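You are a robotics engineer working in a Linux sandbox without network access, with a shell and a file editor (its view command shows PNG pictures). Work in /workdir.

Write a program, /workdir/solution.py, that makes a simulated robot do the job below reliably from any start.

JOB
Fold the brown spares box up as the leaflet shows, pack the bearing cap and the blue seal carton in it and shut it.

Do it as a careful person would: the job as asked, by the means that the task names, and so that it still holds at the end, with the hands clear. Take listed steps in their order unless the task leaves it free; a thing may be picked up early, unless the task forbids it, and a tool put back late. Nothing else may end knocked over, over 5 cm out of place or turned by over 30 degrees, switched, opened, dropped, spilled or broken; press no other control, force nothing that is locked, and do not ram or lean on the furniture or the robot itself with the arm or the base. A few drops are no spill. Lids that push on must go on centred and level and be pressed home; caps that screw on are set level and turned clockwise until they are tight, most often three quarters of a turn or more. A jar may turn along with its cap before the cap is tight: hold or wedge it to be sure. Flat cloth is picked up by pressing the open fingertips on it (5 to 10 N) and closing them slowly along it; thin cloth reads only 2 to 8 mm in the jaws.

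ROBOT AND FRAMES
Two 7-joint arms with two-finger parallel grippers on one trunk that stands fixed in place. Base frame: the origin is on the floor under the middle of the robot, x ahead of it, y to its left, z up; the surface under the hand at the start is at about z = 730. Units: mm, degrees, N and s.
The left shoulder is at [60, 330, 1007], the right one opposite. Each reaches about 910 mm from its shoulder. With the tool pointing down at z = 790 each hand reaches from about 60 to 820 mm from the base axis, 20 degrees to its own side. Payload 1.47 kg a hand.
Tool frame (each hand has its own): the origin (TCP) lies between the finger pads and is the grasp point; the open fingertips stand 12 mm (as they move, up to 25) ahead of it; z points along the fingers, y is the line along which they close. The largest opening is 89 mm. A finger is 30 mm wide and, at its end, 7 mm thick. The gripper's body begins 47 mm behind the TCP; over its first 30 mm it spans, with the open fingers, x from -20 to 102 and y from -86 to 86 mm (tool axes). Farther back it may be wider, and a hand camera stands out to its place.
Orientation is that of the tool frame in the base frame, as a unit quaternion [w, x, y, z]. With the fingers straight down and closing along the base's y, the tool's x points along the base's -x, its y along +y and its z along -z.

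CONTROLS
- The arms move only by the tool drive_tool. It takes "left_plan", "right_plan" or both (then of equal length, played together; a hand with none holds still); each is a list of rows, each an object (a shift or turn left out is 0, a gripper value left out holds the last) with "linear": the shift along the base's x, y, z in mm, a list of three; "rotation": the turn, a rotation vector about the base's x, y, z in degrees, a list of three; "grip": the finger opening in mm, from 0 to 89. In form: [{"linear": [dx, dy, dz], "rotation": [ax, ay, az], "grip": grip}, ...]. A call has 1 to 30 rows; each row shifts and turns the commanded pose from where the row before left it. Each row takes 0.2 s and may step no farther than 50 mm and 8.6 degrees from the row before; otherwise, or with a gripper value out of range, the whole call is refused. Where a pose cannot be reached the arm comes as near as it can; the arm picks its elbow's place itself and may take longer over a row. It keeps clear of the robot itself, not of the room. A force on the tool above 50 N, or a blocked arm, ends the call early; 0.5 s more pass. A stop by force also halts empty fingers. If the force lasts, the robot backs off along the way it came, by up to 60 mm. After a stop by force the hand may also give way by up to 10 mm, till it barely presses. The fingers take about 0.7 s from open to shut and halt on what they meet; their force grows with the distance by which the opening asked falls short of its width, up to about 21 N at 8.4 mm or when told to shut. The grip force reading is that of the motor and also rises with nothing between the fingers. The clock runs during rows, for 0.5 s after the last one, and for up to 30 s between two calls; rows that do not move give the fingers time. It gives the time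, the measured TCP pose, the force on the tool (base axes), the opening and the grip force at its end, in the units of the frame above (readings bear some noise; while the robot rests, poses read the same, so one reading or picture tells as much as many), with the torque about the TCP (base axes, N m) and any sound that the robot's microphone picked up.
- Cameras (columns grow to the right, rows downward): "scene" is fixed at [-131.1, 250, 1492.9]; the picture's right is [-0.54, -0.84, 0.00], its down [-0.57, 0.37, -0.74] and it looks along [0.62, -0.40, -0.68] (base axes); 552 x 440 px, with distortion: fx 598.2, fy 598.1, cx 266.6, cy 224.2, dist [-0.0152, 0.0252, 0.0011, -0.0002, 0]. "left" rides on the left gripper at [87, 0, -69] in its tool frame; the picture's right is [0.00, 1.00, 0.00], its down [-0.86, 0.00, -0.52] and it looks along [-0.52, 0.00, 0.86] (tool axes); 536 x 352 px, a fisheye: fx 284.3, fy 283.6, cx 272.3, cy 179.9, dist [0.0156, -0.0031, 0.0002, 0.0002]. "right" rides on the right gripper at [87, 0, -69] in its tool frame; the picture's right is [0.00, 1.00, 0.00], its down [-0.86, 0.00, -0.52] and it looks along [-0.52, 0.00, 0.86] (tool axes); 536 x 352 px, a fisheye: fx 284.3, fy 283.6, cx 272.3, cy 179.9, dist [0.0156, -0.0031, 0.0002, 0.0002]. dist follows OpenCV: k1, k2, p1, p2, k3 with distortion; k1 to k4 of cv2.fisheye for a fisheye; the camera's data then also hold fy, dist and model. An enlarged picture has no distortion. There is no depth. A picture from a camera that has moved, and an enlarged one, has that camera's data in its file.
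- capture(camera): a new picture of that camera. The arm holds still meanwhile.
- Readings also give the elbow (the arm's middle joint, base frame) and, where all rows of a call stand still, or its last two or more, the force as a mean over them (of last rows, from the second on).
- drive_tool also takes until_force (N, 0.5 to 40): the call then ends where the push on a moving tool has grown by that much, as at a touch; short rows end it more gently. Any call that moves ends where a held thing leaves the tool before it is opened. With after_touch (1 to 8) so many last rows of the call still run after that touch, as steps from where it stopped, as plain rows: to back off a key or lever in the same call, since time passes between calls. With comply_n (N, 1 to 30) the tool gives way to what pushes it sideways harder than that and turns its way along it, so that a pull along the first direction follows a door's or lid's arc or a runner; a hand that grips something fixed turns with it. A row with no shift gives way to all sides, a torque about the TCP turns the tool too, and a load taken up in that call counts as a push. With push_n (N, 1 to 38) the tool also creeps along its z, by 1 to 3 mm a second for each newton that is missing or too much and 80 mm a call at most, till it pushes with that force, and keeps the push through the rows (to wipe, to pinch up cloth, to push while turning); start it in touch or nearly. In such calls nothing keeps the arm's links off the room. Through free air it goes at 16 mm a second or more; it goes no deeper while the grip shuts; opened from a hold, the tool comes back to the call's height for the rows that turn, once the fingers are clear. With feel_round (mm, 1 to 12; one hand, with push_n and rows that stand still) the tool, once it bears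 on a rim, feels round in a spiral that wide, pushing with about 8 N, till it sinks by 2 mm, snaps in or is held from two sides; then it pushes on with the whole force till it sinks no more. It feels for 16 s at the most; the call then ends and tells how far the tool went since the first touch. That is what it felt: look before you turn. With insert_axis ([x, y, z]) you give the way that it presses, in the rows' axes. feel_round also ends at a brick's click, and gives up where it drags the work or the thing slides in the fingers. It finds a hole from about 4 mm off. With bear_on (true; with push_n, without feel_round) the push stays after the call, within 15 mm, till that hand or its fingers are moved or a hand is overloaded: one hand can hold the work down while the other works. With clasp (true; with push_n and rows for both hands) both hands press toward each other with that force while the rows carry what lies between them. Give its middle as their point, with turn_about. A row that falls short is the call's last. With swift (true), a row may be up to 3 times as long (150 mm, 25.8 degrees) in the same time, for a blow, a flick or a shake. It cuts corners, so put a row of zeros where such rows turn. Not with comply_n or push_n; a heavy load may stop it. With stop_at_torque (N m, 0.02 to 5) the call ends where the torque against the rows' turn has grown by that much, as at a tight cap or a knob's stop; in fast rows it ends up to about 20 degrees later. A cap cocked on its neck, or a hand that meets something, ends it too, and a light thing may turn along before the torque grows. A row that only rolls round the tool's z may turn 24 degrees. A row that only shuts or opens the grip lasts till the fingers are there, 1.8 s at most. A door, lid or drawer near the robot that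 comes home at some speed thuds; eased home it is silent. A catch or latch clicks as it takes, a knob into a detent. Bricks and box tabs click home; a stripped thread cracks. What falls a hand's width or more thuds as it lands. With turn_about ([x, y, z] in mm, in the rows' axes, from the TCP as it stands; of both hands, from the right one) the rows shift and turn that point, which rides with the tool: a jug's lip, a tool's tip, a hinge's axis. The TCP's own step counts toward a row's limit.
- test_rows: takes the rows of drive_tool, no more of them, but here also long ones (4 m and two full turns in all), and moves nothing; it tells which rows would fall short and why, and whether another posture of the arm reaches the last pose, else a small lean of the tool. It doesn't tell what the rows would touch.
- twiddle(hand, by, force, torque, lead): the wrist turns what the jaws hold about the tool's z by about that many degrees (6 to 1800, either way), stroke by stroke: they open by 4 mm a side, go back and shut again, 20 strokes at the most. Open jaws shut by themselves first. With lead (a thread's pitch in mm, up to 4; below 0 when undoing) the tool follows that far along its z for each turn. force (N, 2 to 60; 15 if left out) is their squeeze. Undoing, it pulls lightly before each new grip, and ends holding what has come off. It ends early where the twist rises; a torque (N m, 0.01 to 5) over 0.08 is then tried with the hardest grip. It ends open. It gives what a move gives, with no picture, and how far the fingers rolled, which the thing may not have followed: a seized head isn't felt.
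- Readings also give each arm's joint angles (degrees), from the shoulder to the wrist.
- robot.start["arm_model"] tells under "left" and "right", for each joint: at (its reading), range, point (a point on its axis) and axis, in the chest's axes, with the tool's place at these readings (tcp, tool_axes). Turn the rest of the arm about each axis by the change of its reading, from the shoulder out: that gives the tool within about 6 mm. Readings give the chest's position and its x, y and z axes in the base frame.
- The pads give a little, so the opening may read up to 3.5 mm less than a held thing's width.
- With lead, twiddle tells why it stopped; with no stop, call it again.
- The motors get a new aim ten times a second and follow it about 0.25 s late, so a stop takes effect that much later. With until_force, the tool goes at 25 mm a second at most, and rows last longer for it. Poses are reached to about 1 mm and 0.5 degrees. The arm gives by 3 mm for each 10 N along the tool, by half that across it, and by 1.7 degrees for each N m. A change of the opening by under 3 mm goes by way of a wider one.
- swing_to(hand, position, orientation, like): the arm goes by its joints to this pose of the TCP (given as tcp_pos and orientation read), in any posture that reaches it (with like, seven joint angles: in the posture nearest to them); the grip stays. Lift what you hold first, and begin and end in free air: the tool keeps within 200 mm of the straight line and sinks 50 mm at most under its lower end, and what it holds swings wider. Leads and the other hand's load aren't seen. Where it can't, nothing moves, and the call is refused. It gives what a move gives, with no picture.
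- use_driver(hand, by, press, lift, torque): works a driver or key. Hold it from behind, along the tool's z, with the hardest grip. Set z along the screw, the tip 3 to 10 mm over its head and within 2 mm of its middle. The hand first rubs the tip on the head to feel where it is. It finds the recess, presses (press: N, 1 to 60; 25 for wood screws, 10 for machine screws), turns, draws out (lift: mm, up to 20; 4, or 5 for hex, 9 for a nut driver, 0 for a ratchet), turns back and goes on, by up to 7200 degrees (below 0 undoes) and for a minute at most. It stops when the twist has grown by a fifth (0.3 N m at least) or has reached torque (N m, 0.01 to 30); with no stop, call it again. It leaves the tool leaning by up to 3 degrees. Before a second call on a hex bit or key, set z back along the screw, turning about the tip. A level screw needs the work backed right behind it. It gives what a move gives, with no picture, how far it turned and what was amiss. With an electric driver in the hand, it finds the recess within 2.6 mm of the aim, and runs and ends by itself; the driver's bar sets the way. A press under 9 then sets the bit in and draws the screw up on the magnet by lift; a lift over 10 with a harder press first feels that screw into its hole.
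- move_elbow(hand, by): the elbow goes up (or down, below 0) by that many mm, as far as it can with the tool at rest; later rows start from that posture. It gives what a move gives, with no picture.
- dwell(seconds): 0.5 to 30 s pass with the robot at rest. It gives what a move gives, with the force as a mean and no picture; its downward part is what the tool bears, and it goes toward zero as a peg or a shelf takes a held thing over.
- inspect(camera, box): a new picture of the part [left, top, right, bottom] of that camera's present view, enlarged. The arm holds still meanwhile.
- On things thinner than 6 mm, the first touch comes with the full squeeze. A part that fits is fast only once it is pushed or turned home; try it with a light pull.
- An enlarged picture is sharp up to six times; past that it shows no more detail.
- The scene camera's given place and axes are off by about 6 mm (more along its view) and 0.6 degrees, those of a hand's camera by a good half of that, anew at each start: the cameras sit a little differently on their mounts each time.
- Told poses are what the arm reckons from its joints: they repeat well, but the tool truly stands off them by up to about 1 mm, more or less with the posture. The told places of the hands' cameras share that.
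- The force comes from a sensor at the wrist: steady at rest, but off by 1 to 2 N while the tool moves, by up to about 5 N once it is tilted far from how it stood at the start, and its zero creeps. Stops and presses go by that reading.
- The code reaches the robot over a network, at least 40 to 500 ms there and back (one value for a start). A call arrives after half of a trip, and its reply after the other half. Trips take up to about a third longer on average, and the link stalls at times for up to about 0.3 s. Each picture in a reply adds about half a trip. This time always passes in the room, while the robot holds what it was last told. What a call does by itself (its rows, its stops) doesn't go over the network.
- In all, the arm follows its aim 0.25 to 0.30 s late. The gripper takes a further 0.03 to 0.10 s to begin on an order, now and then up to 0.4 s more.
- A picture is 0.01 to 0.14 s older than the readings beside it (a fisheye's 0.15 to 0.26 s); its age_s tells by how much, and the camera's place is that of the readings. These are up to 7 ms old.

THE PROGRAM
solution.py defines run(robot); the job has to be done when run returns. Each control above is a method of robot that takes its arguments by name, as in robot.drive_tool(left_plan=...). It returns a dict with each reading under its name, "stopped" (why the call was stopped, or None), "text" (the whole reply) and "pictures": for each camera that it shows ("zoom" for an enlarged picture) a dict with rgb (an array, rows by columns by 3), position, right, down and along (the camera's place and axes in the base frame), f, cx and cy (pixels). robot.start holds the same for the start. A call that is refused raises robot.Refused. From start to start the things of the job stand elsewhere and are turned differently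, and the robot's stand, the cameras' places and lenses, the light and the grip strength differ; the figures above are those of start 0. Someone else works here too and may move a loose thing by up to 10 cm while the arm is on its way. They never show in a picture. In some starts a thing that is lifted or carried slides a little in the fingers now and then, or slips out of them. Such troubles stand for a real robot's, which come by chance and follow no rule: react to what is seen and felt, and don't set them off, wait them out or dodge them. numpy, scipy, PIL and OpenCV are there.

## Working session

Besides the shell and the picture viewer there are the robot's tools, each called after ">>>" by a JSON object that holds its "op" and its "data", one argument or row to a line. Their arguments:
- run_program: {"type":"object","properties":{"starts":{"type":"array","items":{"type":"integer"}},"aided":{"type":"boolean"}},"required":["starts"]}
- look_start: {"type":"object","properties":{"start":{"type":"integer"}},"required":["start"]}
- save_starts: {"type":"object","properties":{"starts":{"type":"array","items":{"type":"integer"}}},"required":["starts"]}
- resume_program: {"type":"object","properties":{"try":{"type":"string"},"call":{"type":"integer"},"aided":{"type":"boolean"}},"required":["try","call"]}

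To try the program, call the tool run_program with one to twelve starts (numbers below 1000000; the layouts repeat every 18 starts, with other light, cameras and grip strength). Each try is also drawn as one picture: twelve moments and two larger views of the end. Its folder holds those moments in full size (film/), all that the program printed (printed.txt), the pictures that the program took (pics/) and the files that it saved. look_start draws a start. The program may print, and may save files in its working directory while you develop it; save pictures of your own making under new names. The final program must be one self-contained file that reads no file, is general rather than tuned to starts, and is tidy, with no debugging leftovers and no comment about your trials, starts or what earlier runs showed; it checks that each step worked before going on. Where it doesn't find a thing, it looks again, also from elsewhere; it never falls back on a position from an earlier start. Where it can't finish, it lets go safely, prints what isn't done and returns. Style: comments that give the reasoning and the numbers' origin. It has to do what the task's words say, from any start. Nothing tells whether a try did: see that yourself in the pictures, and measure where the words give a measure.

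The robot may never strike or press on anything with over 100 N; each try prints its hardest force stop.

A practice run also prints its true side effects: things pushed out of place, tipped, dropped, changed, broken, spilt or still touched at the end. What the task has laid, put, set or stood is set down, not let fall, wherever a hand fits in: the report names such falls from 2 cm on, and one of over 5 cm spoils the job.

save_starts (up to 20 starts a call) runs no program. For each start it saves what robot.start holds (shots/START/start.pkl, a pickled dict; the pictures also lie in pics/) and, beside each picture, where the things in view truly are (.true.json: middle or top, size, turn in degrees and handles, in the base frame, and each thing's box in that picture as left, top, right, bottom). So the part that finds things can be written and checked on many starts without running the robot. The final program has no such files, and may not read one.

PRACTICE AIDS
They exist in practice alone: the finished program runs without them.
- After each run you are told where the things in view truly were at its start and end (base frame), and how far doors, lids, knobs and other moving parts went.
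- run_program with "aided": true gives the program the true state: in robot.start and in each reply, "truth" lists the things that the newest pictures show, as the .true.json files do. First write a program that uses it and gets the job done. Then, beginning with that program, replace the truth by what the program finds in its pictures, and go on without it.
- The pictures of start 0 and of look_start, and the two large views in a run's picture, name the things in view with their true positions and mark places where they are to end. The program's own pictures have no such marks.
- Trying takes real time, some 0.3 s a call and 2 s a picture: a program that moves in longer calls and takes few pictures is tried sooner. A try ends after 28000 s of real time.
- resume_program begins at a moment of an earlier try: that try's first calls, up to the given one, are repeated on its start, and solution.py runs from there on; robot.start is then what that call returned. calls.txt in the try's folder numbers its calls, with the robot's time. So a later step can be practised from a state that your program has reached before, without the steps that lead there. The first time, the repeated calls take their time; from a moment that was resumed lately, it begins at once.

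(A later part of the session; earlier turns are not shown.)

>>> {"op": "run_program", "data": {
  "starts": [0,6,13,16],
  "aided": true
}}

```text
start 0: the program ran to its end; ended at 819 s after 449 calls; force stops 1, the hardest at 50 N; side effects: none; picture: runs/052_start0/film.png
truly, at the start (base frame, mm): brown spares box middle [436.0, -212.0, 731.0], turned -169.0 degrees; bearing cap middle [547.0, 160.0, 742.0], turned 86.0 degrees; brown spares box inside top [436.0, -213.0, 733.0], turned -169.0 degrees; blue seal carton middle [483.0, 58.0, 741.0], turned 143.0 degrees; brown spares box back wall middle [457.0, -322.0, 731.0], turned to -0.0 degrees (shut 90.0, open 0.0); brown spares box lid middle [476.0, -427.0, 731.0], turned to 0.0 degrees (shut 90.0, open 0.0); brown spares box left back ear middle [581.0, -298.0, 731.0], turned to 0.0 degrees (shut 90.0, open 0.0); brown spares box left lid wing middle [592.0, -409.0, 731.0], turned to 0.0 degrees (shut 90.0, open 0.0); brown spares box right back ear middle [332.0, -345.0, 731.0], turned to 0.0 degrees (shut 90.0, open 0.0); brown spares box right lid wing middle [362.0, -452.0, 731.0], turned to 0.0 degrees (shut 90.0, open 0.0); brown spares box lid flap middle [495.0, -528.0, 731.0], turned to 0.0 degrees (shut 90.0, open 0.0); brown spares box left side middle [561.0, -188.0, 731.0], turned to 0.0 degrees (shut 90.0, open 0.0); brown spares box right side middle [311.0, -235.0, 731.0], turned to 0.0 degrees (shut 90.0, open 0.0); brown spares box inner wall middle [404.0, -45.0, 731.0], turned to -0.0 degrees (shut 90.0, open 0.0); brown spares box front wall middle [415.0, -101.0, 731.0], turned to -0.0 degrees (shut 90.0, open 0.0); brown spares box wall top middle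 [410.0, -73.0, 731.0], turned to -0.0 degrees (shut 90.0, open 0.0)
truly, at the end (base frame, mm): brown spares box middle [454.0, -146.0, 731.0], turned -174.0 degrees; bearing cap middle [437.0, -121.0, 745.0], turned 146.0 degrees; brown spares box inside top [454.0, -148.0, 733.0], turned -174.0 degrees; blue seal carton middle [483.0, -101.0, 744.0], turned -109.0 degrees; brown spares box wall top middle [445.0, -63.0, 783.0], turned to 80.9 degrees (shut 90.0, open 0.0); brown spares box lid flap middle [446.0, -72.0, 770.0], turned to 89.4 degrees (shut 90.0, open 0.0); brown spares box front wall middle [445.0, -60.0, 757.0], turned to 89.5 degrees (shut 90.0, open 0.0); brown spares box inner wall middle [445.0, -67.0, 759.0], turned to 98.2 degrees (shut 90.0, open 0.0); brown spares box lid middle [454.0, -154.0, 787.0], turned to 89.7 degrees (shut 90.0, open 0.0); brown spares box right lid wing middle [358.0, -159.0, 767.0], turned to 92.8 degrees (shut 90.0, open 0.0); brown spares box left lid wing middle [550.0, -139.0, 767.0], turned to 91.8 degrees (shut 90.0, open 0.0); brown spares box right side middle [352.0, -157.0, 757.0], turned to 89.3 degrees (shut 90.0, open 0.0); brown spares box left side middle [555.0, -136.0, 757.0], turned to 89.8 degrees (shut 90.0, open 0.0); brown spares box back wall middle [463.0, -234.0, 757.0], turned to 87.3 degrees (shut 90.0, open 0.0); brown spares box right back ear middle [389.0, -237.0, 757.0], turned to 89.4 degrees (shut 90.0, open 0.0); brown spares box left back ear middle [535.0, -222.0, 757.0], turned to 89.4 degrees (shut 90.0, open 0.0)
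truly, parts that move: brown spares box back wall turns from 90 (shut) to 0 (open) degrees: -0 at the start, -0.1 to 90.5 on the way, 87.3 at the end; brown spares box lid turns from 90 (shut) to 0 (open) degrees: 0 at the start, -0.2 to 90.2 on the way, 89.7 at the end; brown spares box left back ear turns from 90 (shut) to 0 (open) degrees: 0 at the start, -54.9 to 158.8 on the way, 89.4 at the end; brown spares box left lid wing turns from 90 (shut) to 0 (open) degrees: 0 at the start, 0 to 163.5 on the way, 91.8 at the end; brown spares box right back ear turns from 90 (shut) to 0 (open) degrees: 0 at the start, -44.7 to 151.9 on the way, 89.4 at the end; brown spares box right lid wing turns from 90 (shut) to 0 (open) degrees: 0 at the start, 0 to 165 on the way, 92.8 at the end; brown spares box lid flap turns from 90 (shut) to 0 (open) degrees: 0 at the start, 0 to 147.4 on the way, 89.4 at the end; brown spares box left side turns from 90 (shut) to 0 (open) degrees: 0 at the start, 0 to 154 on the way, 89.8 at the end
Trying again: the right arm was stopped in row 1 (left hand): the force on the tool passed its limit at 50 N (the readings are from after the stop); the commanded pose is now the measured one
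Trying again: a finger came down on the bearing cap
The box is folded, packed and shut.

start 6: the program ran to its end; ended at 754 s after 373 calls; force stops 0; side effects: none; picture: runs/052_start6/film.png
truly, at the start (base frame, mm): brown spares box middle [417.0, -201.0, 731.0], turned 154.0 degrees; bearing cap middle [450.0, 87.0, 742.0], turned 171.0 degrees; brown spares box inside top [417.0, -202.0, 733.0], turned 154.0 degrees; blue seal carton middle [295.0, 138.0, 741.0], turned -139.0 degrees; brown spares box back wall middle [369.0, -302.0, 731.0], turned to -0.0 degrees (shut 90.0, open 0.0); brown spares box left back ear middle [483.0, -356.0, 731.0], turned to 0.0 degrees (shut 90.0, open 0.0); brown spares box left side middle [532.0, -256.0, 731.0], turned to 0.0 degrees (shut 90.0, open 0.0); brown spares box lid middle [322.0, -398.0, 731.0], turned to 0.0 degrees (shut 90.0, open 0.0); brown spares box left lid wing middle [426.0, -452.0, 731.0], turned to 0.0 degrees (shut 90.0, open 0.0); brown spares box front wall middle [466.0, -99.0, 731.0], turned to -0.0 degrees (shut 90.0, open 0.0); brown spares box right back ear middle [255.0, -246.0, 731.0], turned to 0.0 degrees (shut 90.0, open 0.0); brown spares box right side middle [303.0, -145.0, 731.0], turned to 0.0 degrees (shut 90.0, open 0.0); brown spares box left front ear middle [581.0, -154.0, 731.0], turned to -0.0 degrees (shut 90.0, open 0.0); brown spares box wall top middle [479.0, -73.0, 731.0], turned to -0.0 degrees (shut 90.0, open 0.0); leaflet middle [706.0, -405.0, 863.0], turned -104.0 degrees; brown spares box right lid wing middle [216.0, -351.0, 731.0], turned to 0.0 degrees (shut 90.0, open 0.0)
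truly, at the end (base frame, mm): brown spares box middle [456.0, -140.0, 731.0], turned -173.0 degrees; bearing cap middle [427.0, -115.0, 745.0], turned -96.0 degrees; brown spares box inside top [457.0, -142.0, 733.0], turned -173.0 degrees; blue seal carton middle [486.0, -144.0, 744.0], turned 6.0 degrees; brown spares box wall top middle [447.0, -57.0, 783.0], turned to 80.9 degrees (shut 90.0, open 0.0); brown spares box front wall middle [447.0, -54.0, 757.0], turned to 89.5 degrees (shut 90.0, open 0.0); brown spares box inner wall middle [447.0, -61.0, 759.0], turned to 98.2 degrees (shut 90.0, open 0.0); leaflet middle [707.0, -405.0, 863.0], turned -103.0 degrees; brown spares box lid middle [457.0, -147.0, 786.0], turned to 90.2 degrees (shut 90.0, open 0.0); brown spares box left lid wing middle [552.0, -132.0, 766.0], turned to 93.2 degrees (shut 90.0, open 0.0); brown spares box right side middle [355.0, -151.0, 757.0], turned to 89.3 degrees (shut 90.0, open 0.0); brown spares box left side middle [557.0, -128.0, 757.0], turned to 89.6 degrees (shut 90.0, open 0.0); brown spares box back wall middle [466.0, -227.0, 757.0], turned to 87.4 degrees (shut 90.0, open 0.0); brown spares box right back ear middle [393.0, -231.0, 757.0], turned to 89.4 degrees (shut 90.0, open 0.0); brown spares box left back ear middle [538.0, -214.0, 757.0], turned to 89.4 degrees (shut 90.0, open 0.0); red stock carton middle [738.0, 140.0, 750.0], turned -89.0 degrees
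truly, parts that move: brown spares box back wall turns from 90 (shut) to 0 (open) degrees: -0 at the start, -0.4 to 90.5 on the way, 87.4 at the end; brown spares box left back ear turns from 90 (shut) to 0 (open) degrees: 0 at the start, -48.7 to 157.7 on the way, 89.4 at the end; brown spares box left side turns from 90 (shut) to 0 (open) degrees: 0 at the start, 0 to 152.2 on the way, 89.6 at the end; brown spares box lid turns from 90 (shut) to 0 (open) degrees: 0 at the start, -0.2 to 90.7 on the way, 90.2 at the end; brown spares box left lid wing turns from 90 (shut) to 0 (open) degrees: 0 at the start, 0 to 165.4 on the way, 93.2 at the end; brown spares box front wall turns from 90 (shut) to 0 (open) degrees: -0 at the start, -0 to 91.2 on the way, 89.5 at the end; brown spares box right back ear turns from 90 (shut) to 0 (open) degrees: 0 at the start, -36.8 to 151.8 on the way, 89.4 at the end; brown spares box right side turns from 90 (shut) to 0 (open) degrees: 0 at the start, 0 to 149.1 on the way, 89.3 at the end
The box is folded, packed and shut.

start 13: the program ran to its end; ended at 614 s after 335 calls; force stops 0; side effects: none; picture: runs/052_start13/film.png
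truly, at the start (base frame, mm): brown spares box middle [508.0, -164.0, 731.0], turned -171.0 degrees; bearing cap middle [677.0, 141.0, 742.0], turned -42.0 degrees; brown spares box inside top [509.0, -165.0, 733.0], turned -171.0 degrees; blue seal carton middle [515.0, 129.0, 741.0], turned 132.0 degrees; brown spares box lid middle [541.0, -380.0, 731.0], turned to 0.0 degrees (shut 90.0, open 0.0); brown spares box back wall middle [525.0, -275.0, 731.0], turned to -0.0 degrees (shut 90.0, open 0.0); brown spares box left lid wing middle [657.0, -366.0, 731.0], turned to 0.0 degrees (shut 90.0, open 0.0); brown spares box right lid wing middle [426.0, -401.0, 731.0], turned to 0.0 degrees (shut 90.0, open 0.0); brown spares box left back ear middle [651.0, -255.0, 731.0], turned to 0.0 degrees (shut 90.0, open 0.0); brown spares box lid flap middle [557.0, -482.0, 731.0], turned to 0.0 degrees (shut 90.0, open 0.0); brown spares box right back ear middle [400.0, -293.0, 731.0], turned to 0.0 degrees (shut 90.0, open 0.0); brown spares box left side middle [634.0, -144.0, 731.0], turned to 0.0 degrees (shut 90.0, open 0.0); brown spares box right side middle [383.0, -183.0, 731.0], turned to 0.0 degrees (shut 90.0, open 0.0); brown spares box inner wall middle [483.0, 4.0, 731.0], turned to -0.0 degrees (shut 90.0, open 0.0); brown spares box wall top middle [487.0, -24.0, 731.0], turned to -0.0 degrees (shut 90.0, open 0.0); brown spares box front wall middle [491.0, -52.0, 731.0], turned to -0.0 degrees (shut 90.0, open 0.0)
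truly, at the end (base frame, mm): brown spares box middle [489.0, -114.0, 731.0], turned -172.0 degrees; bearing cap middle [468.0, -102.0, 745.0], turned 91.0 degrees; blue seal carton middle [518.0, -83.0, 744.0], turned 180.0 degrees; brown spares box wall top middle [477.0, -31.0, 783.0], turned to 80.8 degrees (shut 90.0, open 0.0); brown spares box lid flap middle [478.0, -40.0, 769.0], turned to 89.2 degrees (shut 90.0, open 0.0); brown spares box front wall middle [476.0, -28.0, 757.0], turned to 89.5 degrees (shut 90.0, open 0.0); brown spares box inner wall middle [477.0, -35.0, 759.0], turned to 98.3 degrees (shut 90.0, open 0.0); brown spares box lid middle [490.0, -121.0, 786.0], turned to 90.0 degrees (shut 90.0, open 0.0); brown spares box right lid wing middle [394.0, -131.0, 767.0], turned to 92.6 degrees (shut 90.0, open 0.0); brown spares box left lid wing middle [585.0, -103.0, 767.0], turned to 91.6 degrees (shut 90.0, open 0.0); brown spares box right side middle [388.0, -129.0, 757.0], turned to 89.3 degrees (shut 90.0, open 0.0); brown spares box left side middle [589.0, -99.0, 757.0], turned to 89.9 degrees (shut 90.0, open 0.0); brown spares box back wall middle [502.0, -201.0, 757.0], turned to 87.3 degrees (shut 90.0, open 0.0); brown spares box right back ear middle [429.0, -207.0, 757.0], turned to 89.4 degrees (shut 90.0, open 0.0); brown spares box left back ear middle [573.0, -186.0, 757.0], turned to 89.4 degrees (shut 90.0, open 0.0); gauge caddy middle [541.0, 445.0, 748.0], turned -90.0 degrees
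truly, parts that move: brown spares box lid turns from 90 (shut) to 0 (open) degrees: 0 at the start, -1.1 to 90.3 on the way, 90 at the end; brown spares box back wall turns from 90 (shut) to 0 (open) degrees: -0 at the start, -0.1 to 90.5 on the way, 87.3 at the end; brown spares box left lid wing turns from 90 (shut) to 0 (open) degrees: 0 at the start, 0 to 163.3 on the way, 91.6 at the end; brown spares box right lid wing turns from 90 (shut) to 0 (open) degrees: 0 at the start, 0 to 164.8 on the way, 92.6 at the end; brown spares box left back ear turns from 90 (shut) to 0 (open) degrees: 0 at the start, -50.2 to 156.1 on the way, 89.4 at the end; brown spares box lid flap turns from 90 (shut) to 0 (open) degrees: 0 at the start, 0 to 147.1 on the way, 89.2 at the end; brown spares box right back ear turns from 90 (shut) to 0 (open) degrees: 0 at the start, -36.2 to 150.3 on the way, 89.4 at the end; brown spares box left side turns from 90 (shut) to 0 (open) degrees: 0 at the start, 0 to 152.7 on the way, 89.9 at the end
The box is folded, packed and shut.

start 16: the program ran to its end; ended at 692 s after 339 calls; force stops 0; side effects: none; picture: runs/052_start16/film.png
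truly, at the start (base frame, mm): brown spares box middle [520.0, -34.0, 731.0], turned 175.0 degrees; bearing cap middle [403.0, 305.0, 742.0], turned -150.0 degrees; brown spares box inside top [519.0, -36.0, 733.0], turned 175.0 degrees; blue seal carton middle [596.0, 217.0, 741.0], turned 127.0 degrees; brown spares box right back ear middle [384.0, -135.0, 731.0], turned to 0.0 degrees (shut 90.0, open 0.0); brown spares box back wall middle [510.0, -146.0, 731.0], turned to -0.0 degrees (shut 90.0, open 0.0); brown spares box right side middle [393.0, -23.0, 731.0], turned to 0.0 degrees (shut 90.0, open 0.0); brown spares box right lid wing middle [384.0, -246.0, 731.0], turned to 0.0 degrees (shut 90.0, open 0.0); brown spares box lid middle [501.0, -253.0, 731.0], turned to 0.0 degrees (shut 90.0, open 0.0); brown spares box left back ear middle [637.0, -157.0, 731.0], turned to 0.0 degrees (shut 90.0, open 0.0); brown spares box right front ear middle [403.0, 89.0, 731.0], turned to -0.0 degrees (shut 90.0, open 0.0); brown spares box front wall middle [529.0, 78.0, 731.0], turned to -0.0 degrees (shut 90.0, open 0.0); brown spares box left side middle [646.0, -45.0, 731.0], turned to 0.0 degrees (shut 90.0, open 0.0); brown spares box left lid wing middle [617.0, -266.0, 731.0], turned to 0.0 degrees (shut 90.0, open 0.0); brown spares box wall top middle [532.0, 106.0, 731.0], turned to -0.0 degrees (shut 90.0, open 0.0); brown spares box lid flap middle [492.0, -355.0, 731.0], turned to 0.0 degrees (shut 90.0, open 0.0)
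truly, at the end (base frame, mm): brown spares box middle [504.0, -27.0, 731.0], turned 178.0 degrees; bearing cap middle [468.0, -32.0, 745.0], turned -93.0 degrees; brown spares box inside top [504.0, -29.0, 733.0], turned 178.0 degrees; blue seal carton middle [534.0, -32.0, 744.0], turned -93.0 degrees; brown spares box wall top middle [507.0, 57.0, 783.0], turned to 81.3 degrees (shut 90.0, open 0.0); brown spares box front wall middle [507.0, 60.0, 757.0], turned to 89.5 degrees (shut 90.0, open 0.0); brown spares box inner wall middle [507.0, 53.0, 758.0], turned to 97.8 degrees (shut 90.0, open 0.0); brown spares box lid middle [504.0, -34.0, 786.0], turned to 90.4 degrees (shut 90.0, open 0.0); brown spares box left lid wing middle [599.0, -34.0, 766.0], turned to 93.3 degrees (shut 90.0, open 0.0); brown spares box right side middle [402.0, -23.0, 757.0], turned to 89.7 degrees (shut 90.0, open 0.0); brown spares box left side middle [605.0, -31.0, 757.0], turned to 89.9 degrees (shut 90.0, open 0.0); brown spares box back wall middle [500.0, -115.0, 757.0], turned to 87.4 degrees (shut 90.0, open 0.0); brown spares box right back ear middle [428.0, -107.0, 757.0], turned to 89.4 degrees (shut 90.0, open 0.0); brown spares box left back ear middle [573.0, -113.0, 757.0], turned to 89.4 degrees (shut 90.0, open 0.0); leaflet middle [810.0, -203.0, 863.0], turned -93.0 degrees; gauge caddy middle [540.0, 545.0, 748.0], turned -90.0 degrees
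truly, parts that move: brown spares box right back ear turns from 90 (shut) to 0 (open) degrees: 0 at the start, -39.1 to 153.4 on the way, 89.4 at the end; brown spares box back wall turns from 90 (shut) to 0 (open) degrees: -0 at the start, -0.1 to 90.5 on the way, 87.4 at the end; brown spares box right side turns from 90 (shut) to 0 (open) degrees: 0 at the start, 0 to 149.6 on the way, 89.7 at the end; brown spares box right lid wing turns from 90 (shut) to 0 (open) degrees: 0 at the start, 0 to 160.7 on the way, 91.4 at the end; brown spares box lid turns from 90 (shut) to 0 (open) degrees: 0 at the start, -1.5 to 90.7 on the way, 90.4 at the end; brown spares box left back ear turns from 90 (shut) to 0 (open) degrees: 0 at the start, -47.2 to 155.8 on the way, 89.4 at the end; brown spares box right front ear turns from 90 (shut) to 0 (open) degrees: -0 at the start, -39.2 to 152.8 on the way, 89.6 at the end; brown spares box front wall turns from 90 (shut) to 0 (open) degrees: -0 at the start, -0 to 90.5 on the way, 89.5 at the end
Trying again: the bearing cap is not between the fingers
Trying again: an item slipped out of the fingers
The box is folded, packed and shut.
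```

```bash
cd /workdir; cp -r src src_ok052; grep -n "=====\|PRINT\|STOP" runs/052_start0/log.txt | cut -c1-220; n=$(grep -n "PRINT Trying again: the right arm" runs/052_start0/log.txt | cut -d: -f1); sed -n "$((n-14)),$((n+6))p" runs/052_start0/log.txt | cut -c1-200
```

```text
17:===== ('make_ready', ('side', 1), 23) call 29 [ 435.2 -211.7 10.7]
42:===== ('make_ready', ('side', -1), -20) call 54 [ 436.5 -212.8 10.7] Ls=89 LF=-25 LB=-25
76:===== ('make_ready', ('ears', -1), 20) call 89 [ 472.4 -195.6 15. ] Ls=89 Rs=84 LF=-24 RF=-20 LB=-24 RB=-19
90:===== ('make_ready', ('ears', 1), 37) call 103 [ 473.9 -194.4 15.9] Ls=81 Rs=81 LF=-24 RF=-19 LB=89 RB=85
111:===== ('make_ready', 'front', 31) call 124 [ 468.7 -190.2 16.1] Ls=82 Rs=80 LF=88 RF=86 LB=89 RB=85
130:144 286s roll_front_wall.scoop l [ 2.5 155.7 1.8] F [-1.6 1.3 0.7] g75.2 o [ 1 1 25] | | [-0.7 1.3 -0.4] STOP stopped in row 2 (left hand): the held thing left the tool; the commanded pose is now the
143:157 319s fold.roll_front_wall l [ 0.8 70.8 23.9] F [ 0.1 -2.5 0.9] g31.5 o [ 1 0 26] | Rs=89 LF=90 RF=90 fw=88 wt=89 iw=52 | [-1.5 2.7 -0. ] STOP stopped in row 4 (left hand): the held thing left the tool; the comman
155:===== ('make_ready', 'flap', -21) call 168 [ 468.7 -189.9 16. ] Ls=90 Rs=89 LF=90 RF=90 LB=89 RB=85 fw=90 wt=81 iw=98
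189:===== ('make_ready', ('wing', 1), 24) call 204 [ 456.1 -152.7 5.8] Ls=90 Rs=89 LF=90 RF=90 LB=89 RB=85 fw=90 wt=81 iw=98 fl=79
206:===== ('make_ready', ('wing', -1), 24) call 221 [ 456.2 -152.7 5.7] Ls=90 Rs=89 LF=90 RF=90 LB=89 RB=85 fw=90 wt=81 iw=98 Lw=92 fl=79
221:===== ('make_ready', 'back', 32) call 236 [ 456.9 -153.2 5.2] Ls=90 Rs=89 LF=90 RF=90 LB=89 RB=85 fw=90 wt=81 iw=98 Lw=92 Rw=93 fl=79
239:255 505s raise_lid.grip r [ 0.1 -300.8 15.6] F [0.2 0.4 0.6] g3.0 o [-1 0 2] | fl=90 | [-0.7 0.1 0. ] STOP stopped in row 1 (left hand): the force on the tool passed its limit at 50 N (the readings
240:PRINT Trying again: the right arm was stopped in row 1 (left hand): the force on the tool passed its limit at 50 N (the readings are from after the stop); the commanded pose is now the measured one
245:===== ('make_ready', 'back', 31) call 259 [ 454.3 -148.8 5.4] Ls=90 Rs=89 LF=90 RF=90 LB=89 RB=85 fw=90 wt=81 iw=98 Lw=92 Rw=93 fl=79
266:===== ('pack_all', (), ()) call 280 [ 456.6 -151. 5.5] Ls=90 Rs=89 LF=90 RF=90 LB=89 RB=85 fw=90 wt=81 iw=98 bw=36 lid=13 Lw=92 Rw=93 fl=79
321:PRINT Trying again: a finger came down on the bearing cap
384:===== ('shut_lid', (), ()) call 419 [ 452.3 -146.9 5.9] Ls=90 Rs=89 LF=90 RF=90 LB=89 RB=85 fw=90 wt=81 iw=98 bw=34 lid=12 Lw=92 Rw=93 fl=79
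413:PRINT The box is folded, packed and shut.
241 482s stand_by.swing r [ 0.2 -340.2 229.6] F [0.3 0.2 0.1] g0.0 o [-1 0 1] | | [ 2.8 -6. -0.3]
242 482s hold.rise l [ -4. -167.9 110.1] F [-0.8 -0.2 0.9] g0.0 o [0 0 0] | | [ 2.8 -6. -0.3]
243 483s stand_by.rise l [ -3.4 -167.4 128.7] F [-1. -0.1 0.6] g0.0 o [0 0 0] | | [ 2.8 -6. -0.3]
244 486s stand_by.hover l [ -1. 233.5 223. ] F [-0.7 0.3 0.3] g0.0 o [0 0 0] | | [ 2.8 -6. -0.3]
245 489s hold.hover l [ -1. 19.1 109.4] F [-0.8 -0. 0.8] g0.0 o [0 0 0] | | [ 2.8 -6. -0.3]
246 491s make_ready.hold l [-0.5 19.3 9.9] F [-0.6 0.1 0.9] g0.0 o [0 0 0] | | [ 2.8 -6. -0.3]
247 492s bear_down.touch l [-0.6 19.8 8.4] F [-0.7 -0.2 1. ] g0.0 o [0 0 0] | | [ 2.5 -6. -0.3] T
248 494s hold.bear_down l [ 1.1 18.1 7.7] F [-8.5 7.2 27.7] g0.0 o [0 0 0] | | [ 1.5 -4.5 -0.2]
249 496s hold.bear_down l [ 1.1 18.1 7.9] F [-1.3 -0.6 29.3] g0.0 o [0 0 0] | | [ 1.5 -4.5 -0.2]
250 498s locate.hover r [ -0.4 -150.5 149.5] F [ 0.6 -0.2 0. ] g0.0 o [-1 -2 27] | | [ 1.5 -4.5 -0.2]
located [ 454.3 -148.8 5.4] err [-0.7 0.1 0.1]
253 502s raise_lid.hover r [ -0.1 -300.7 110.9] F [0.5 0.3 0.1] g79.4 o [-1 0 28] | | [-0.7 0.1 0.1]
254 503s fold.raise_lid r [ -0.4 -300.2 24.3] F [ 0.3 0.4 -0.3] g79.4 o [-1 -1 28] | | [-0.7 0.1 0. ]
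255 505s raise_lid.grip r [ 0.1 -300.8 15.6] F [0.2 0.4 0.6] g3.0 o [-1 0 2] | fl=90 | [-0.7 0.1 0. ] STOP stopped in row 1 (left hand): the force on the tool passed its limit at 50 N (the readings
PRINT Trying again: the right arm was stopped in row 1 (left hand): the force on the tool passed its limit at 50 N (the readings are from after the stop); the commanded pose is now the measured one
256 506s get_clear.grip r [ 0. -300.9 15.5] F [0.2 0.3 0.3] g22.8 o [ 0 -2 3] | fl=79 | [-0.7 0.1 0. ]
257 507s get_clear.rise r [ 0.4 -300.4 130. ] F [0.3 0.3 0.1] g22.8 o [ 0 -1 4] | | [-0.7 0.1 0.1]
258 509s get_clear.rise l [ 3.2 13.8 29.7] F [-0.7 -0.6 0.8] g0.0 o [0 0 0] | | [-0.7 0.1 0.1]
259 511s get_clear.rise l [ 2.5 12.7 129.4] F [-0.6 -0.2 1. ] g0.0 o [1 0 0] | | [-0.7 0.1 0. ]
===== ('make_ready', 'back', 31) call 259 [ 454.3 -148.8 5.4] Ls=90 Rs=89 LF=90 RF=90 LB=89 RB=85 fw=90 wt=81 iw=98 Lw=92 Rw=93 fl=79
260 514s stand_by.hover r [ -0.2 -340. 229.5] F [ 0.3 -0. -0.1] g0.0 o [-1 0 1] | | [-0.7 0.1 0.1]
```

View /workdir/runs/052_start0/film.png

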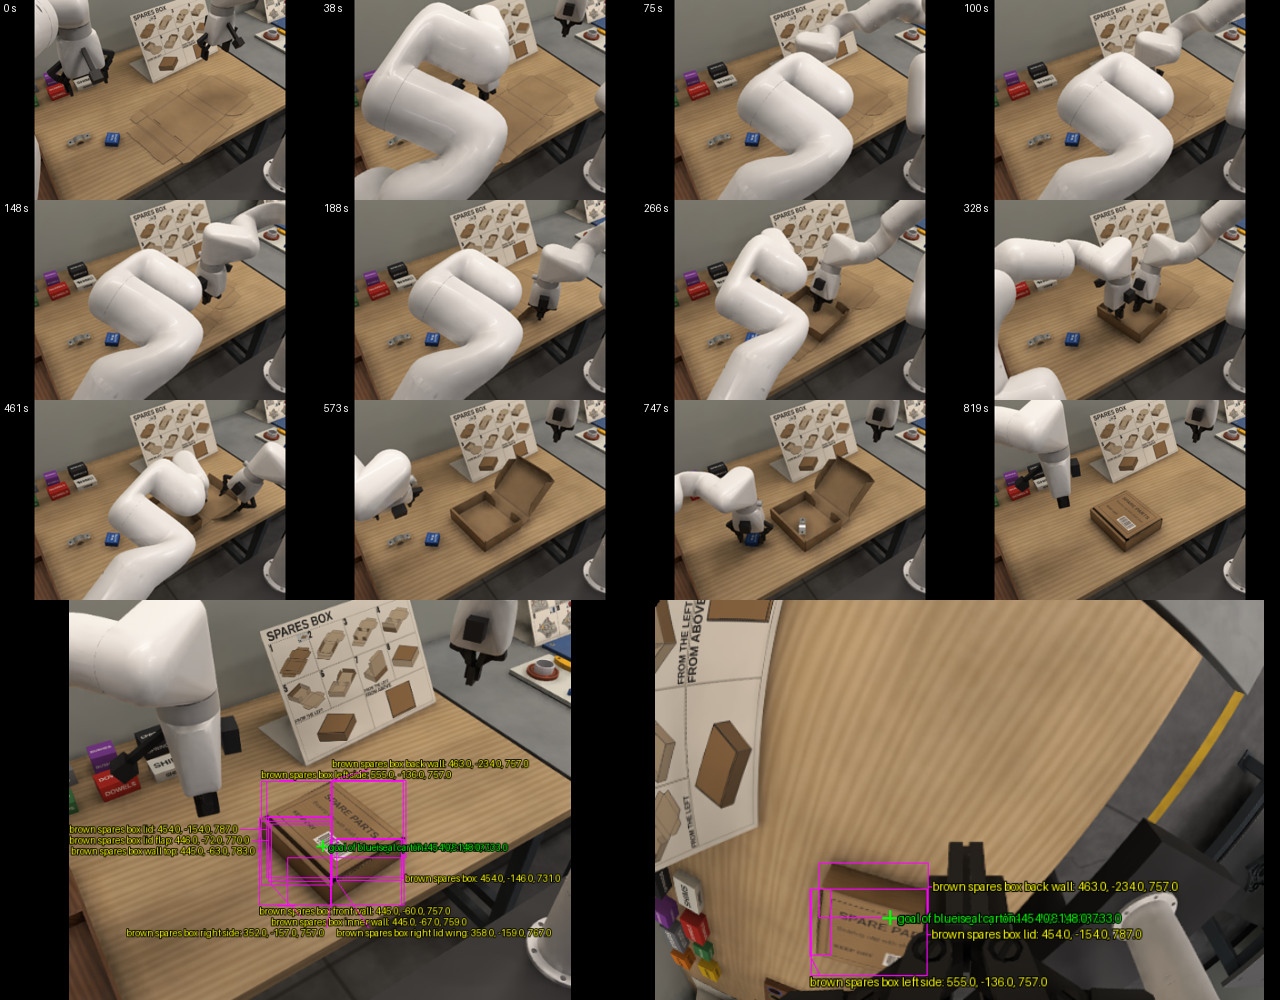

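```bash
cd /workdir; sed -n "221,239p" runs/052_start0/log.txt | cut -c1-170; echo; sed -n "266,384p" runs/052_start0/log.txt | sed 's/ \+/ /g; s/\[ /[/g' | cut -c1-130 | grep -v "stand_by\|^located"
```

```text
===== ('make_ready', 'back', 32) call 236 [ 456.9 -153.2 5.2] Ls=90 Rs=89 LF=90 RF=90 LB=89 RB=85 fw=90 wt=81 iw=98 Lw=92 Rw=93 fl=79
237 473s let_go.rise l [ -2.6 -171. 8.1] F [ 0.1 -2.4 7.3] g0.0 o [0 0 0] | | [ 2.5 -5.3 -0.2]
238 474s let_go.rise l [ -4.2 -167.9 103.8] F [-1. -0.2 0.9] g0.0 o [1 0 1] | | [ 2.8 -6. -0.3]
239 475s stand_by.rise r [ -92.7 -240.9 131.3] F [0.9 0.1 0.8] g42.2 o [-1 0 1] | | [ 2.8 -6. -0.3]
240 477s stand_by.hover r [ 0.7 -340. 230.1] F [0.3 0.5 0.3] g0.0 o [-1 0 1] | | [ 2.8 -6. -0.3]
241 482s stand_by.swing r [ 0.2 -340.2 229.6] F [0.3 0.2 0.1] g0.0 o [-1 0 1] | | [ 2.8 -6. -0.3]
242 482s hold.rise l [ -4. -167.9 110.1] F [-0.8 -0.2 0.9] g0.0 o [0 0 0] | | [ 2.8 -6. -0.3]
243 483s stand_by.rise l [ -3.4 -167.4 128.7] F [-1. -0.1 0.6] g0.0 o [0 0 0] | | [ 2.8 -6. -0.3]
244 486s stand_by.hover l [ -1. 233.5 223. ] F [-0.7 0.3 0.3] g0.0 o [0 0 0] | | [ 2.8 -6. -0.3]
245 489s hold.hover l [ -1. 19.1 109.4] F [-0.8 -0. 0.8] g0.0 o [0 0 0] | | [ 2.8 -6. -0.3]
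246 491s make_ready.hold l [-0.5 19.3 9.9] F [-0.6 0.1 0.9] g0.0 o [0 0 0] | | [ 2.8 -6. -0.3]
247 492s bear_down.touch l [-0.6 19.8 8.4] F [-0.7 -0.2 1. ] g0.0 o [0 0 0] | | [ 2.5 -6. -0.3] T
248 494s hold.bear_down l [ 1.1 18.1 7.7] F [-8.5 7.2 27.7] g0.0 o [0 0 0] | | [ 1.5 -4.5 -0.2]
249 496s hold.bear_down l [ 1.1 18.1 7.9] F [-1.3 -0.6 29.3] g0.0 o [0 0 0] | | [ 1.5 -4.5 -0.2]
250 498s locate.hover r [ -0.4 -150.5 149.5] F [ 0.6 -0.2 0. ] g0.0 o [-1 -2 27] | | [ 1.5 -4.5 -0.2]
located [ 454.3 -148.8 5.4] err [-0.7 0.1 0.1]
253 502s raise_lid.hover r [ -0.1 -300.7 110.9] F [0.5 0.3 0.1] g79.4 o [-1 0 28] | | [-0.7 0.1 0.1]
254 503s fold.raise_lid r [ -0.4 -300.2 24.3] F [ 0.3 0.4 -0.3] g79.4 o [-1 -1 28] | | [-0.7 0.1 0. ]
255 505s raise_lid.grip r [ 0.1 -300.8 15.6] F [0.2 0.4 0.6] g3.0 o [-1 0 2] | fl=90 | [-0.7 0.1 0. ] STOP stopped in row 1 (left hand): the force on the tool passed its 

===== ('pack_all', (), ()) call 280 [456.6 -151. 5.5] Ls=90 Rs=89 LF=90 RF=90 LB=89 RB=85 fw=90 wt=81 iw=98 bw=36 lid=13 Lw=92 Rw=
281 556s let_go.rise l [-7. 23.6 9.1] F [-0.8 -0.2 0.8] g0.0 o [0 0 0] | bw=34 lid=12 | [2.2 -3.9 -0.5]
282 558s let_go.rise l [-6.9 22.7 109.9] F [-0.6 -0. 0.8] g0.0 o [1 0 0] | | [2.2 -3.9 -0.5]
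287 568s locate.hover l [0.6 111.2 150.2] F [-0.2 -0.1 0.4] g0.0 o [0 0 0] | | [2.2 -4. -0.5]
290 573s find.hover l [62.4 302.5 215.6] F [-1.3 0.9 0.2] g88.9 o [0 0 0] | | [-1.3 0.1 -0.1]
item bearing cap [546.4 160.4 86.4] err [0.4 0.6 0.4]
293 578s pack.hover l [125.3 297.4 97.9] F [-0.5 -0. 0.3] g88.9 o [0 0 0] | | [-1.3 -0. -0.1]
item bearing cap [545.7 156.9 86.7] err [-3.2 1.1 0.7]
296 581s pack_all.pack l [123.9 294.3 41.4] F [-0.3 -0.5 0.3] g47.9 o [0 0 0] | | [-1.3 -0. -0.1]
297 583s pack_all.pack l [123.8 293.8 7.4] F [-0.2 -0.2 0.8] g47.9 o [0 0 0] | | [-1.3 -0. -0.1]
298 585s pack.grip l [124.7 294.6 5.7] F [-1.1 0.6 2.9] g23.9 o [0 0 0] | | [-1.3 -0. -0.1]
299 587s pack_all.pack l [124.4 294. 73.2] F [-0.1 -0.5 -0.5] g23.9 o [0 0 0] | | [-1.3 -0. -0.1]
300 589s pack.hover l [-9.5 38.7 73. ] F [-0.8 -0. -0.7] g23.9 o [0 0 0] | | [-1.3 0.1 -0.1] {'left hand out of reach, approached 
301 590s pack_all.pack l [-8.9 40.5 73.6] F [-0.2 -0.3 -0.1] g23.9 o [0 0 0] | | [-1.3 0.1 -0.1] {'left hand out of reach, approac
302 592s pack.touch l [-9. 41.4 61.4] F [-0.4 -0.2 0.3] g23.9 o [0 0 0] | | [-1.3 0.1 -0.1] T
303 593s pack.grip l [-9. 41.5 62.4] F [-0.3 -0.4 0.6] g39.5 o [0 0 0] | | [-1.3 -0.1 -0.1]
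304 594s pack.rise l [-8.7 41.1 110.2] F [-0.2 0.4 0. ] g39.5 o [0 0 0] | | [-1.3 -0.1 -0.1]
305 595s find.rise l [-8.7 40.9 130.7] F [-0.6 0.2 0.3] g39.5 o [0 0 0] | | [-1.3 -0.1 -0.1]
306 596s find.hover l [-13.1 38.9 148.1] F [-0.9 -0.1 0.4] g88.9 o [0 0 0] | | [-1.3 -0.1 -0.1] {'left hand out of reach, approach
item bearing cap [432.3 -119.3 86.5] err [-4.4 0.4 0.5]
311 604s locate.hover l [-0. 109.4 150.5] F [-0.2 0. 0.3] g0.0 o [0 0 0] | | [-1.3 0. -0.1]
314 608s find.hover l [-79.5 35. 215.5] F [-0.6 0.9 0.6] g88.9 o [0 0 0] | | [-1.3 0.7 -0.2]
item bearing cap [433.4 -114.4 86.5] err [0.6 -0.4 0.5]
317 613s pack.hover l [-15.8 33.4 98.2] F [-0.5 -0.4 0.2] g88.9 o [0 0 0] | | [-1.3 0.8 -0.1]
item bearing cap [433.5 -113.5 87.6] err [1.6 -0.4 1.6]
320 616s pack_all.pack l [-16.3 33.7 41.2] F [-0.4 -0.3 0.1] g47.5 o [0 0 0] | | [-1.3 0.8 -0.1]
321 618s pack_all.pack l [-15.6 34.1 7. ] F [-0.5 -0.1 0.6] g47.5 o [0 0 0] | | [-1.3 0.8 -0.1]
322 619s pack.grip l [-15.6 34.2 5.2] F [-0.5 0.2 0.6] g23.9 o [0 0 0] | | [-1.3 0.8 -0.1]
323 621s pack_all.pack l [-15.1 34.1 72.6] F [-0.3 -0.5 -0.9] g23.9 o [0 0 0] | | [-1.3 0.8 -0.1]
324 622s pack.hover l [-15.7 31.5 72.9] F [-0.3 -0.2 -0.4] g23.9 o [0 0 0] | | [-1.3 0.8 -0.1] {'left hand out of reach, approache
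325 624s pack_all.pack l [-15.3 31.5 33.2] F [-0.4 -0.1 -0.3] g23.9 o [0 0 0] | | [-1.3 0.8 -0.1]
326 628s pack.touch l [-15.6 31.4 5.3] F [-0. -0.3 0.4] g23.9 o [0 0 0] | | [-1.3 0.8 -0.1] T
327 629s pack.grip l [-15.6 31.4 6.3] F [-0.4 0.1 0.2] g39.5 o [0 0 0] | | [-1.3 0.8 -0.1]
328 630s pack.rise l [-14.5 31.8 111.3] F [-0.6 0.3 0.6] g39.5 o [0 0 0] | | [-1.3 0.8 -0.1]
329 631s find.rise l [-14.6 32. 110.8] F [-0.3 -0.2 0.4] g39.5 o [0 0 0] | | [-1.3 0.8 -0.1] {'left hand out of reach, approached 
330 633s find.hover l [-69.7 7.5 175.8] F [-0.9 0.6 0.2] g88.9 o [0 0 0] | | [-1.3 0.7 -0.2] {'left hand out of reach, approached 
item bearing cap [433.9 -115.8 -72. ] err [2.2 -0.6 0. ]
334 639s locate.hover l [31.5 118.2 110.5] F [0.1 0.3 0.6] g0.0 o [0 0 0] | | [-1.3 0.9 -0. ]
337 641s find.rise l [31.4 116.8 130.5] F [-0.6 0.1 0.3] g0.0 o [0 0 0] | | [-1.3 2.5 0.1]
338 644s find.hover l [-48.8 48.2 175. ] F [-0.9 0.5 0.3] g88.9 o [0 0 0] | | [-1.3 2.4 0.1]
item bearing cap [433.1 -117. -72.3] err [1.2 0.6 -0.3]
341 648s pack.hover l [0.2 43.6 81. ] F [0.1 -0.2 0.1] g88.9 o [0 0 0] | | [-1.3 2.4 0.1] {'left hand out of reach, approached as 
item bearing cap [431.5 -114.7 -71.6] err [3.9 1.3 0.4]
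344 651s pack_all.pack l [-1.6 46.4 26. ] F [-0.1 0.9 3.1] g47.9 o [1 0 0] | | [-1.3 2.4 0.1]
345 652s pack_all.pack l [-1.5 45.9 25.8] F [0.3 0.5 2.2] g47.9 o [0 0 0] | | [-1.3 2.4 0.1] T
PRINT Trying again: a finger came down on the bearing cap
346 654s get_clear.grip l [-1.2 46.8 29.2] F [-0.2 -0.2 0.3] g68.0 o [0 0 0] | | [-1.3 2.4 0.1]
347 655s get_clear.rise l [-1.2 46.3 136. ] F [-0.8 -0.3 0.6] g68.0 o [0 0 0] | | [-1.3 2.4 0.1]
349 661s locate.hover l [-0.1 111.3 148.5] F [-0.2 0.2 0.4] g0.0 o [0 0 0] | | [-1.3 2.5 0.1]
352 666s find.hover l [-80.5 41.9 213.7] F [-0.4 1.3 0.3] g88.9 o [0 0 0] | | [-1.2 0.3 -0.1]
item bearing cap [434.7 -118.9 -72. ] err [1.1 -0.1 -0. ]
355 670s pack.hover l [-14.8 32.8 95.9] F [-0.6 0.2 0.6] g88.9 o [0 0 0] | | [-1.2 0.5 0. ]
item bearing cap [433.3 -116.3 -72.6] err [4.1 0.5 -0.6]
358 673s pack_all.pack l [-16.8 33.9 40.1] F [-0.1 0.2 0.6] g47.5 o [0 0 0] | | [-1.2 0.5 0. ]
359 675s pack_all.pack l [-16.3 33.8 5.7] F [-0.5 0.1 0.4] g47.5 o [0 0 0] | | [-1.2 0.5 0. ]
360 676s pack.grip l [-16.3 33.8 3.9] F [0.1 -0.1 0.4] g23.9 o [0 0 0] | | [-1.2 0.5 0. ]
361 678s pack_all.pack l [-16.2 34. 71.6] F [-0.2 -0.3 -0.8] g23.9 o [0 0 0] | | [-1.2 0.5 0. ]
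362 679s pack.hover l [-14.8 33.1 72.5] F [-0.6 -0.1 -0.6] g23.9 o [0 0 0] | | [-1.2 0.5 0. ] {'left hand out of reach, approached
363 680s pack_all.pack l [-15. 33.8 32. ] F [-0.5 0.4 -0.5] g23.9 o [0 0 0] | | [-1.2 0.5 0. ]
364 684s pack.touch l [-14.6 33.8 3.8] F [0.4 -0.4 2.2] g23.9 o [0 0 0] | | [-1.2 0.5 0. ]
365 685s pack.grip l [-14.8 34.2 3.2] F [-0.3 0. 0.3] g39.5 o [0 0 0] | | [-0.6 0.4 0.1]
366 686s pack.rise l [-12.9 34.7 112.4] F [-0.7 -0.1 0.3] g39.5 o [0 0 0] | | [-0.6 0.4 0.1]
367 687s find.rise l [-13. 34.9 111.4] F [-0.1 -0.1 0.3] g39.5 o [0 0 0] | | [-0.6 0.4 0.1] {'left hand out of reach, approached a
368 688s find.hover l [-13. 35.3 124.8] F [-0.3 -0.2 0.2] g88.9 o [0 0 0] | | [-0.6 0.4 0.1] {'left hand out of reach, approached 
item bearing cap [435.4 -116.5 -63.4] err [2.9 0.4 0.6]
374 698s locate.hover l [0.2 111. 150. ] F [-0.3 -0.2 -0.1] g0.0 o [0 0 0] | | [-0.6 0.5 0.1]
377 702s find.hover l [-75.5 39.8 215.2] F [-0.9 1.1 0.1] g88.9 o [0 0 0] | | [-0.6 0.4 0. ]
item bearing cap [436.7 -118.6 -63.4] err [0.5 0.1 0.6]
380 706s pack.hover l [-12.5 31.2 98.3] F [-0.3 0. 0.4] g88.9 o [0 0 0] | | [-0.5 0.4 0.1]
item bearing cap [434.8 -116. -63.4] err [3.6 0.7 0.6]
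383 709s pack_all.pack l [-14.4 33.6 43. ] F [-0.3 -0.5 0.5] g48.3 o [0 0 0] | | [-0.5 0.4 0.1]
384 711s pack_all.pack l [-14.1 33.6 8.6] F [-0.2 -0.1 0.1] g48.3 o [0 0 0] | | [-0.5 0.4 0.1]
385 713s pack.grip l [-14.4 33.6 6.9] F [-0.8 -0.4 0.6] g23.9 o [0 0 0] | | [-0.5 0.4 0.1]
386 714s pack_all.pack l [-14. 34. 74.8] F [-0.2 0. -0.6] g23.9 o [0 0 0] | | [-0.5 0.4 0.1]
387 716s pack.hover l [-16.9 29.6 74.2] F [-0.5 0.2 -0.3] g23.9 o [0 0 0] | | [-0.5 0.4 0.1] {'left hand out of reach, approached 
388 717s pack_all.pack l [-17. 29.8 34.7] F [-0.4 -0.3 -0.4] g23.9 o [0 0 0] | | [-0.5 0.4 0.1]
389 721s pack.touch l [-17.2 29. 6.8] F [-0.3 0.2 0.5] g23.9 o [0 0 0] | | [-0.5 0.4 0.1] T
390 722s pack.grip l [-17.2 29.1 7.8] F [-0.6 0.1 0.3] g39.5 o [0 0 0] | | [-0.5 0.4 0.1]
391 724s pack.rise l [-15.4 30.8 111.2] F [-0.4 -0.3 0.2] g39.5 o [0 0 0] | | [-0.5 0.4 0.1]
392 725s find.rise l [-15.4 30.8 110.9] F [-0.4 0. 0.3] g39.5 o [0 0 0] | | [-0.5 0.4 0.1] {'left hand out of reach, approached as
393 726s find.hover l [-61.3 13. 165.5] F [-0.9 0.7 0.2] g88.9 o [0 0 0] | | [-0.5 0.4 0.1] {'left hand out of reach, approached a
item bearing cap [436.3 -120.5 -34.3] err [1.4 -0.9 -0.3]
398 734s locate.hover l [1.1 109.6 149.8] F [-0.5 -0. 0.5] g0.0 o [0 0 0] | | [-0.6 0.5 0. ]
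401 738s find.hover l [-10.4 206.5 215.9] F [-0.6 0.6 0.7] g88.9 o [0 0 0] | | [-1. 0.4 0.1]
item seal carton [483.1 59.3 53.1] err [0.7 -1.1 0.1]
404 742s pack.hover l [51.2 201.3 97.2] F [-0.5 -0.3 0.7] g88.9 o [0 0 0] | | [-1.1 0.5 0.1]
item seal carton [479.4 61.3 -36.6] err [4.9 -0.5 0.4]
407 744s pack_all.pack l [48.4 203.4 45.7] F [-0.2 -0.1 0.6] g68.8 o [0 0 0] | | [-1.1 0.5 0.1]
408 746s pack_all.pack l [48.9 204. 11. ] F [-0.1 -0.7 0.4] g68.8 o [0 0 0] | | [-1.1 0.5 0.1]
409 748s pack.grip l [48.8 204.1 6.6] F [-0.4 -0.4 0.7] g44.5 o [0 0 0] | | [-1.1 0.5 0.1]
410 750s pack_all.pack l [48.8 203.7 75. ] F [-0.3 0. -0.1] g44.5 o [0 0 0] | | [-1.1 0.5 0.1]
411 753s pack.hover l [33.9 38.4 74.6] F [-0.6 -0.2 0.1] g44.5 o [0 0 0] | | [-1. 0.4 0.1] {'left hand out of reach, approached as
412 755s pack_all.pack l [33.3 38. 34.2] F [0. -0.8 0.2] g44.5 o [0 0 0] | | [-1. 0.4 0.1]
413 758s pack.touch l [33.7 37.8 10. ] F [-0.4 -0.3 0.6] g44.5 o [0 0 0] | | [-1. 0.4 0.1] T
414 760s pack.grip l [34.3 38.7 12.7] F [-0.6 -0.4 0.2] g61.2 o [0 0 0] | | [-1. 0.4 0.1]
415 761s pack.rise l [35.2 39.2 103.1] F [-0.4 -0.2 0.3] g61.2 o [0 0 0] | | [-1. 0.4 0.1] {'left hand out of reach, approached as
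416 762s find.rise l [37.6 40.5 124.7] F [-0.6 -0. 0. ] g61.2 o [0 0 0] | | [-1. 0.4 0.1] {'left hand out of reach, approached as 
417 763s find.hover l [34.5 40.7 136.2] F [-0.3 -0.2 0.1] g88.9 o [0 0 0] | | [-1. 0.4 0.1] {'left hand out of reach, approached a
item seal carton [480. -107.4 -18.4] err [6.1 -1.1 0.6]
===== ('shut_lid', (), ()) call 419 [452.3 -146.9 5.9] Ls=90 Rs=89 LF=90 RF=90 LB=89 RB=85 fw=90 wt=81 iw=98 bw=34 lid=12 Lw=92 Rw
```

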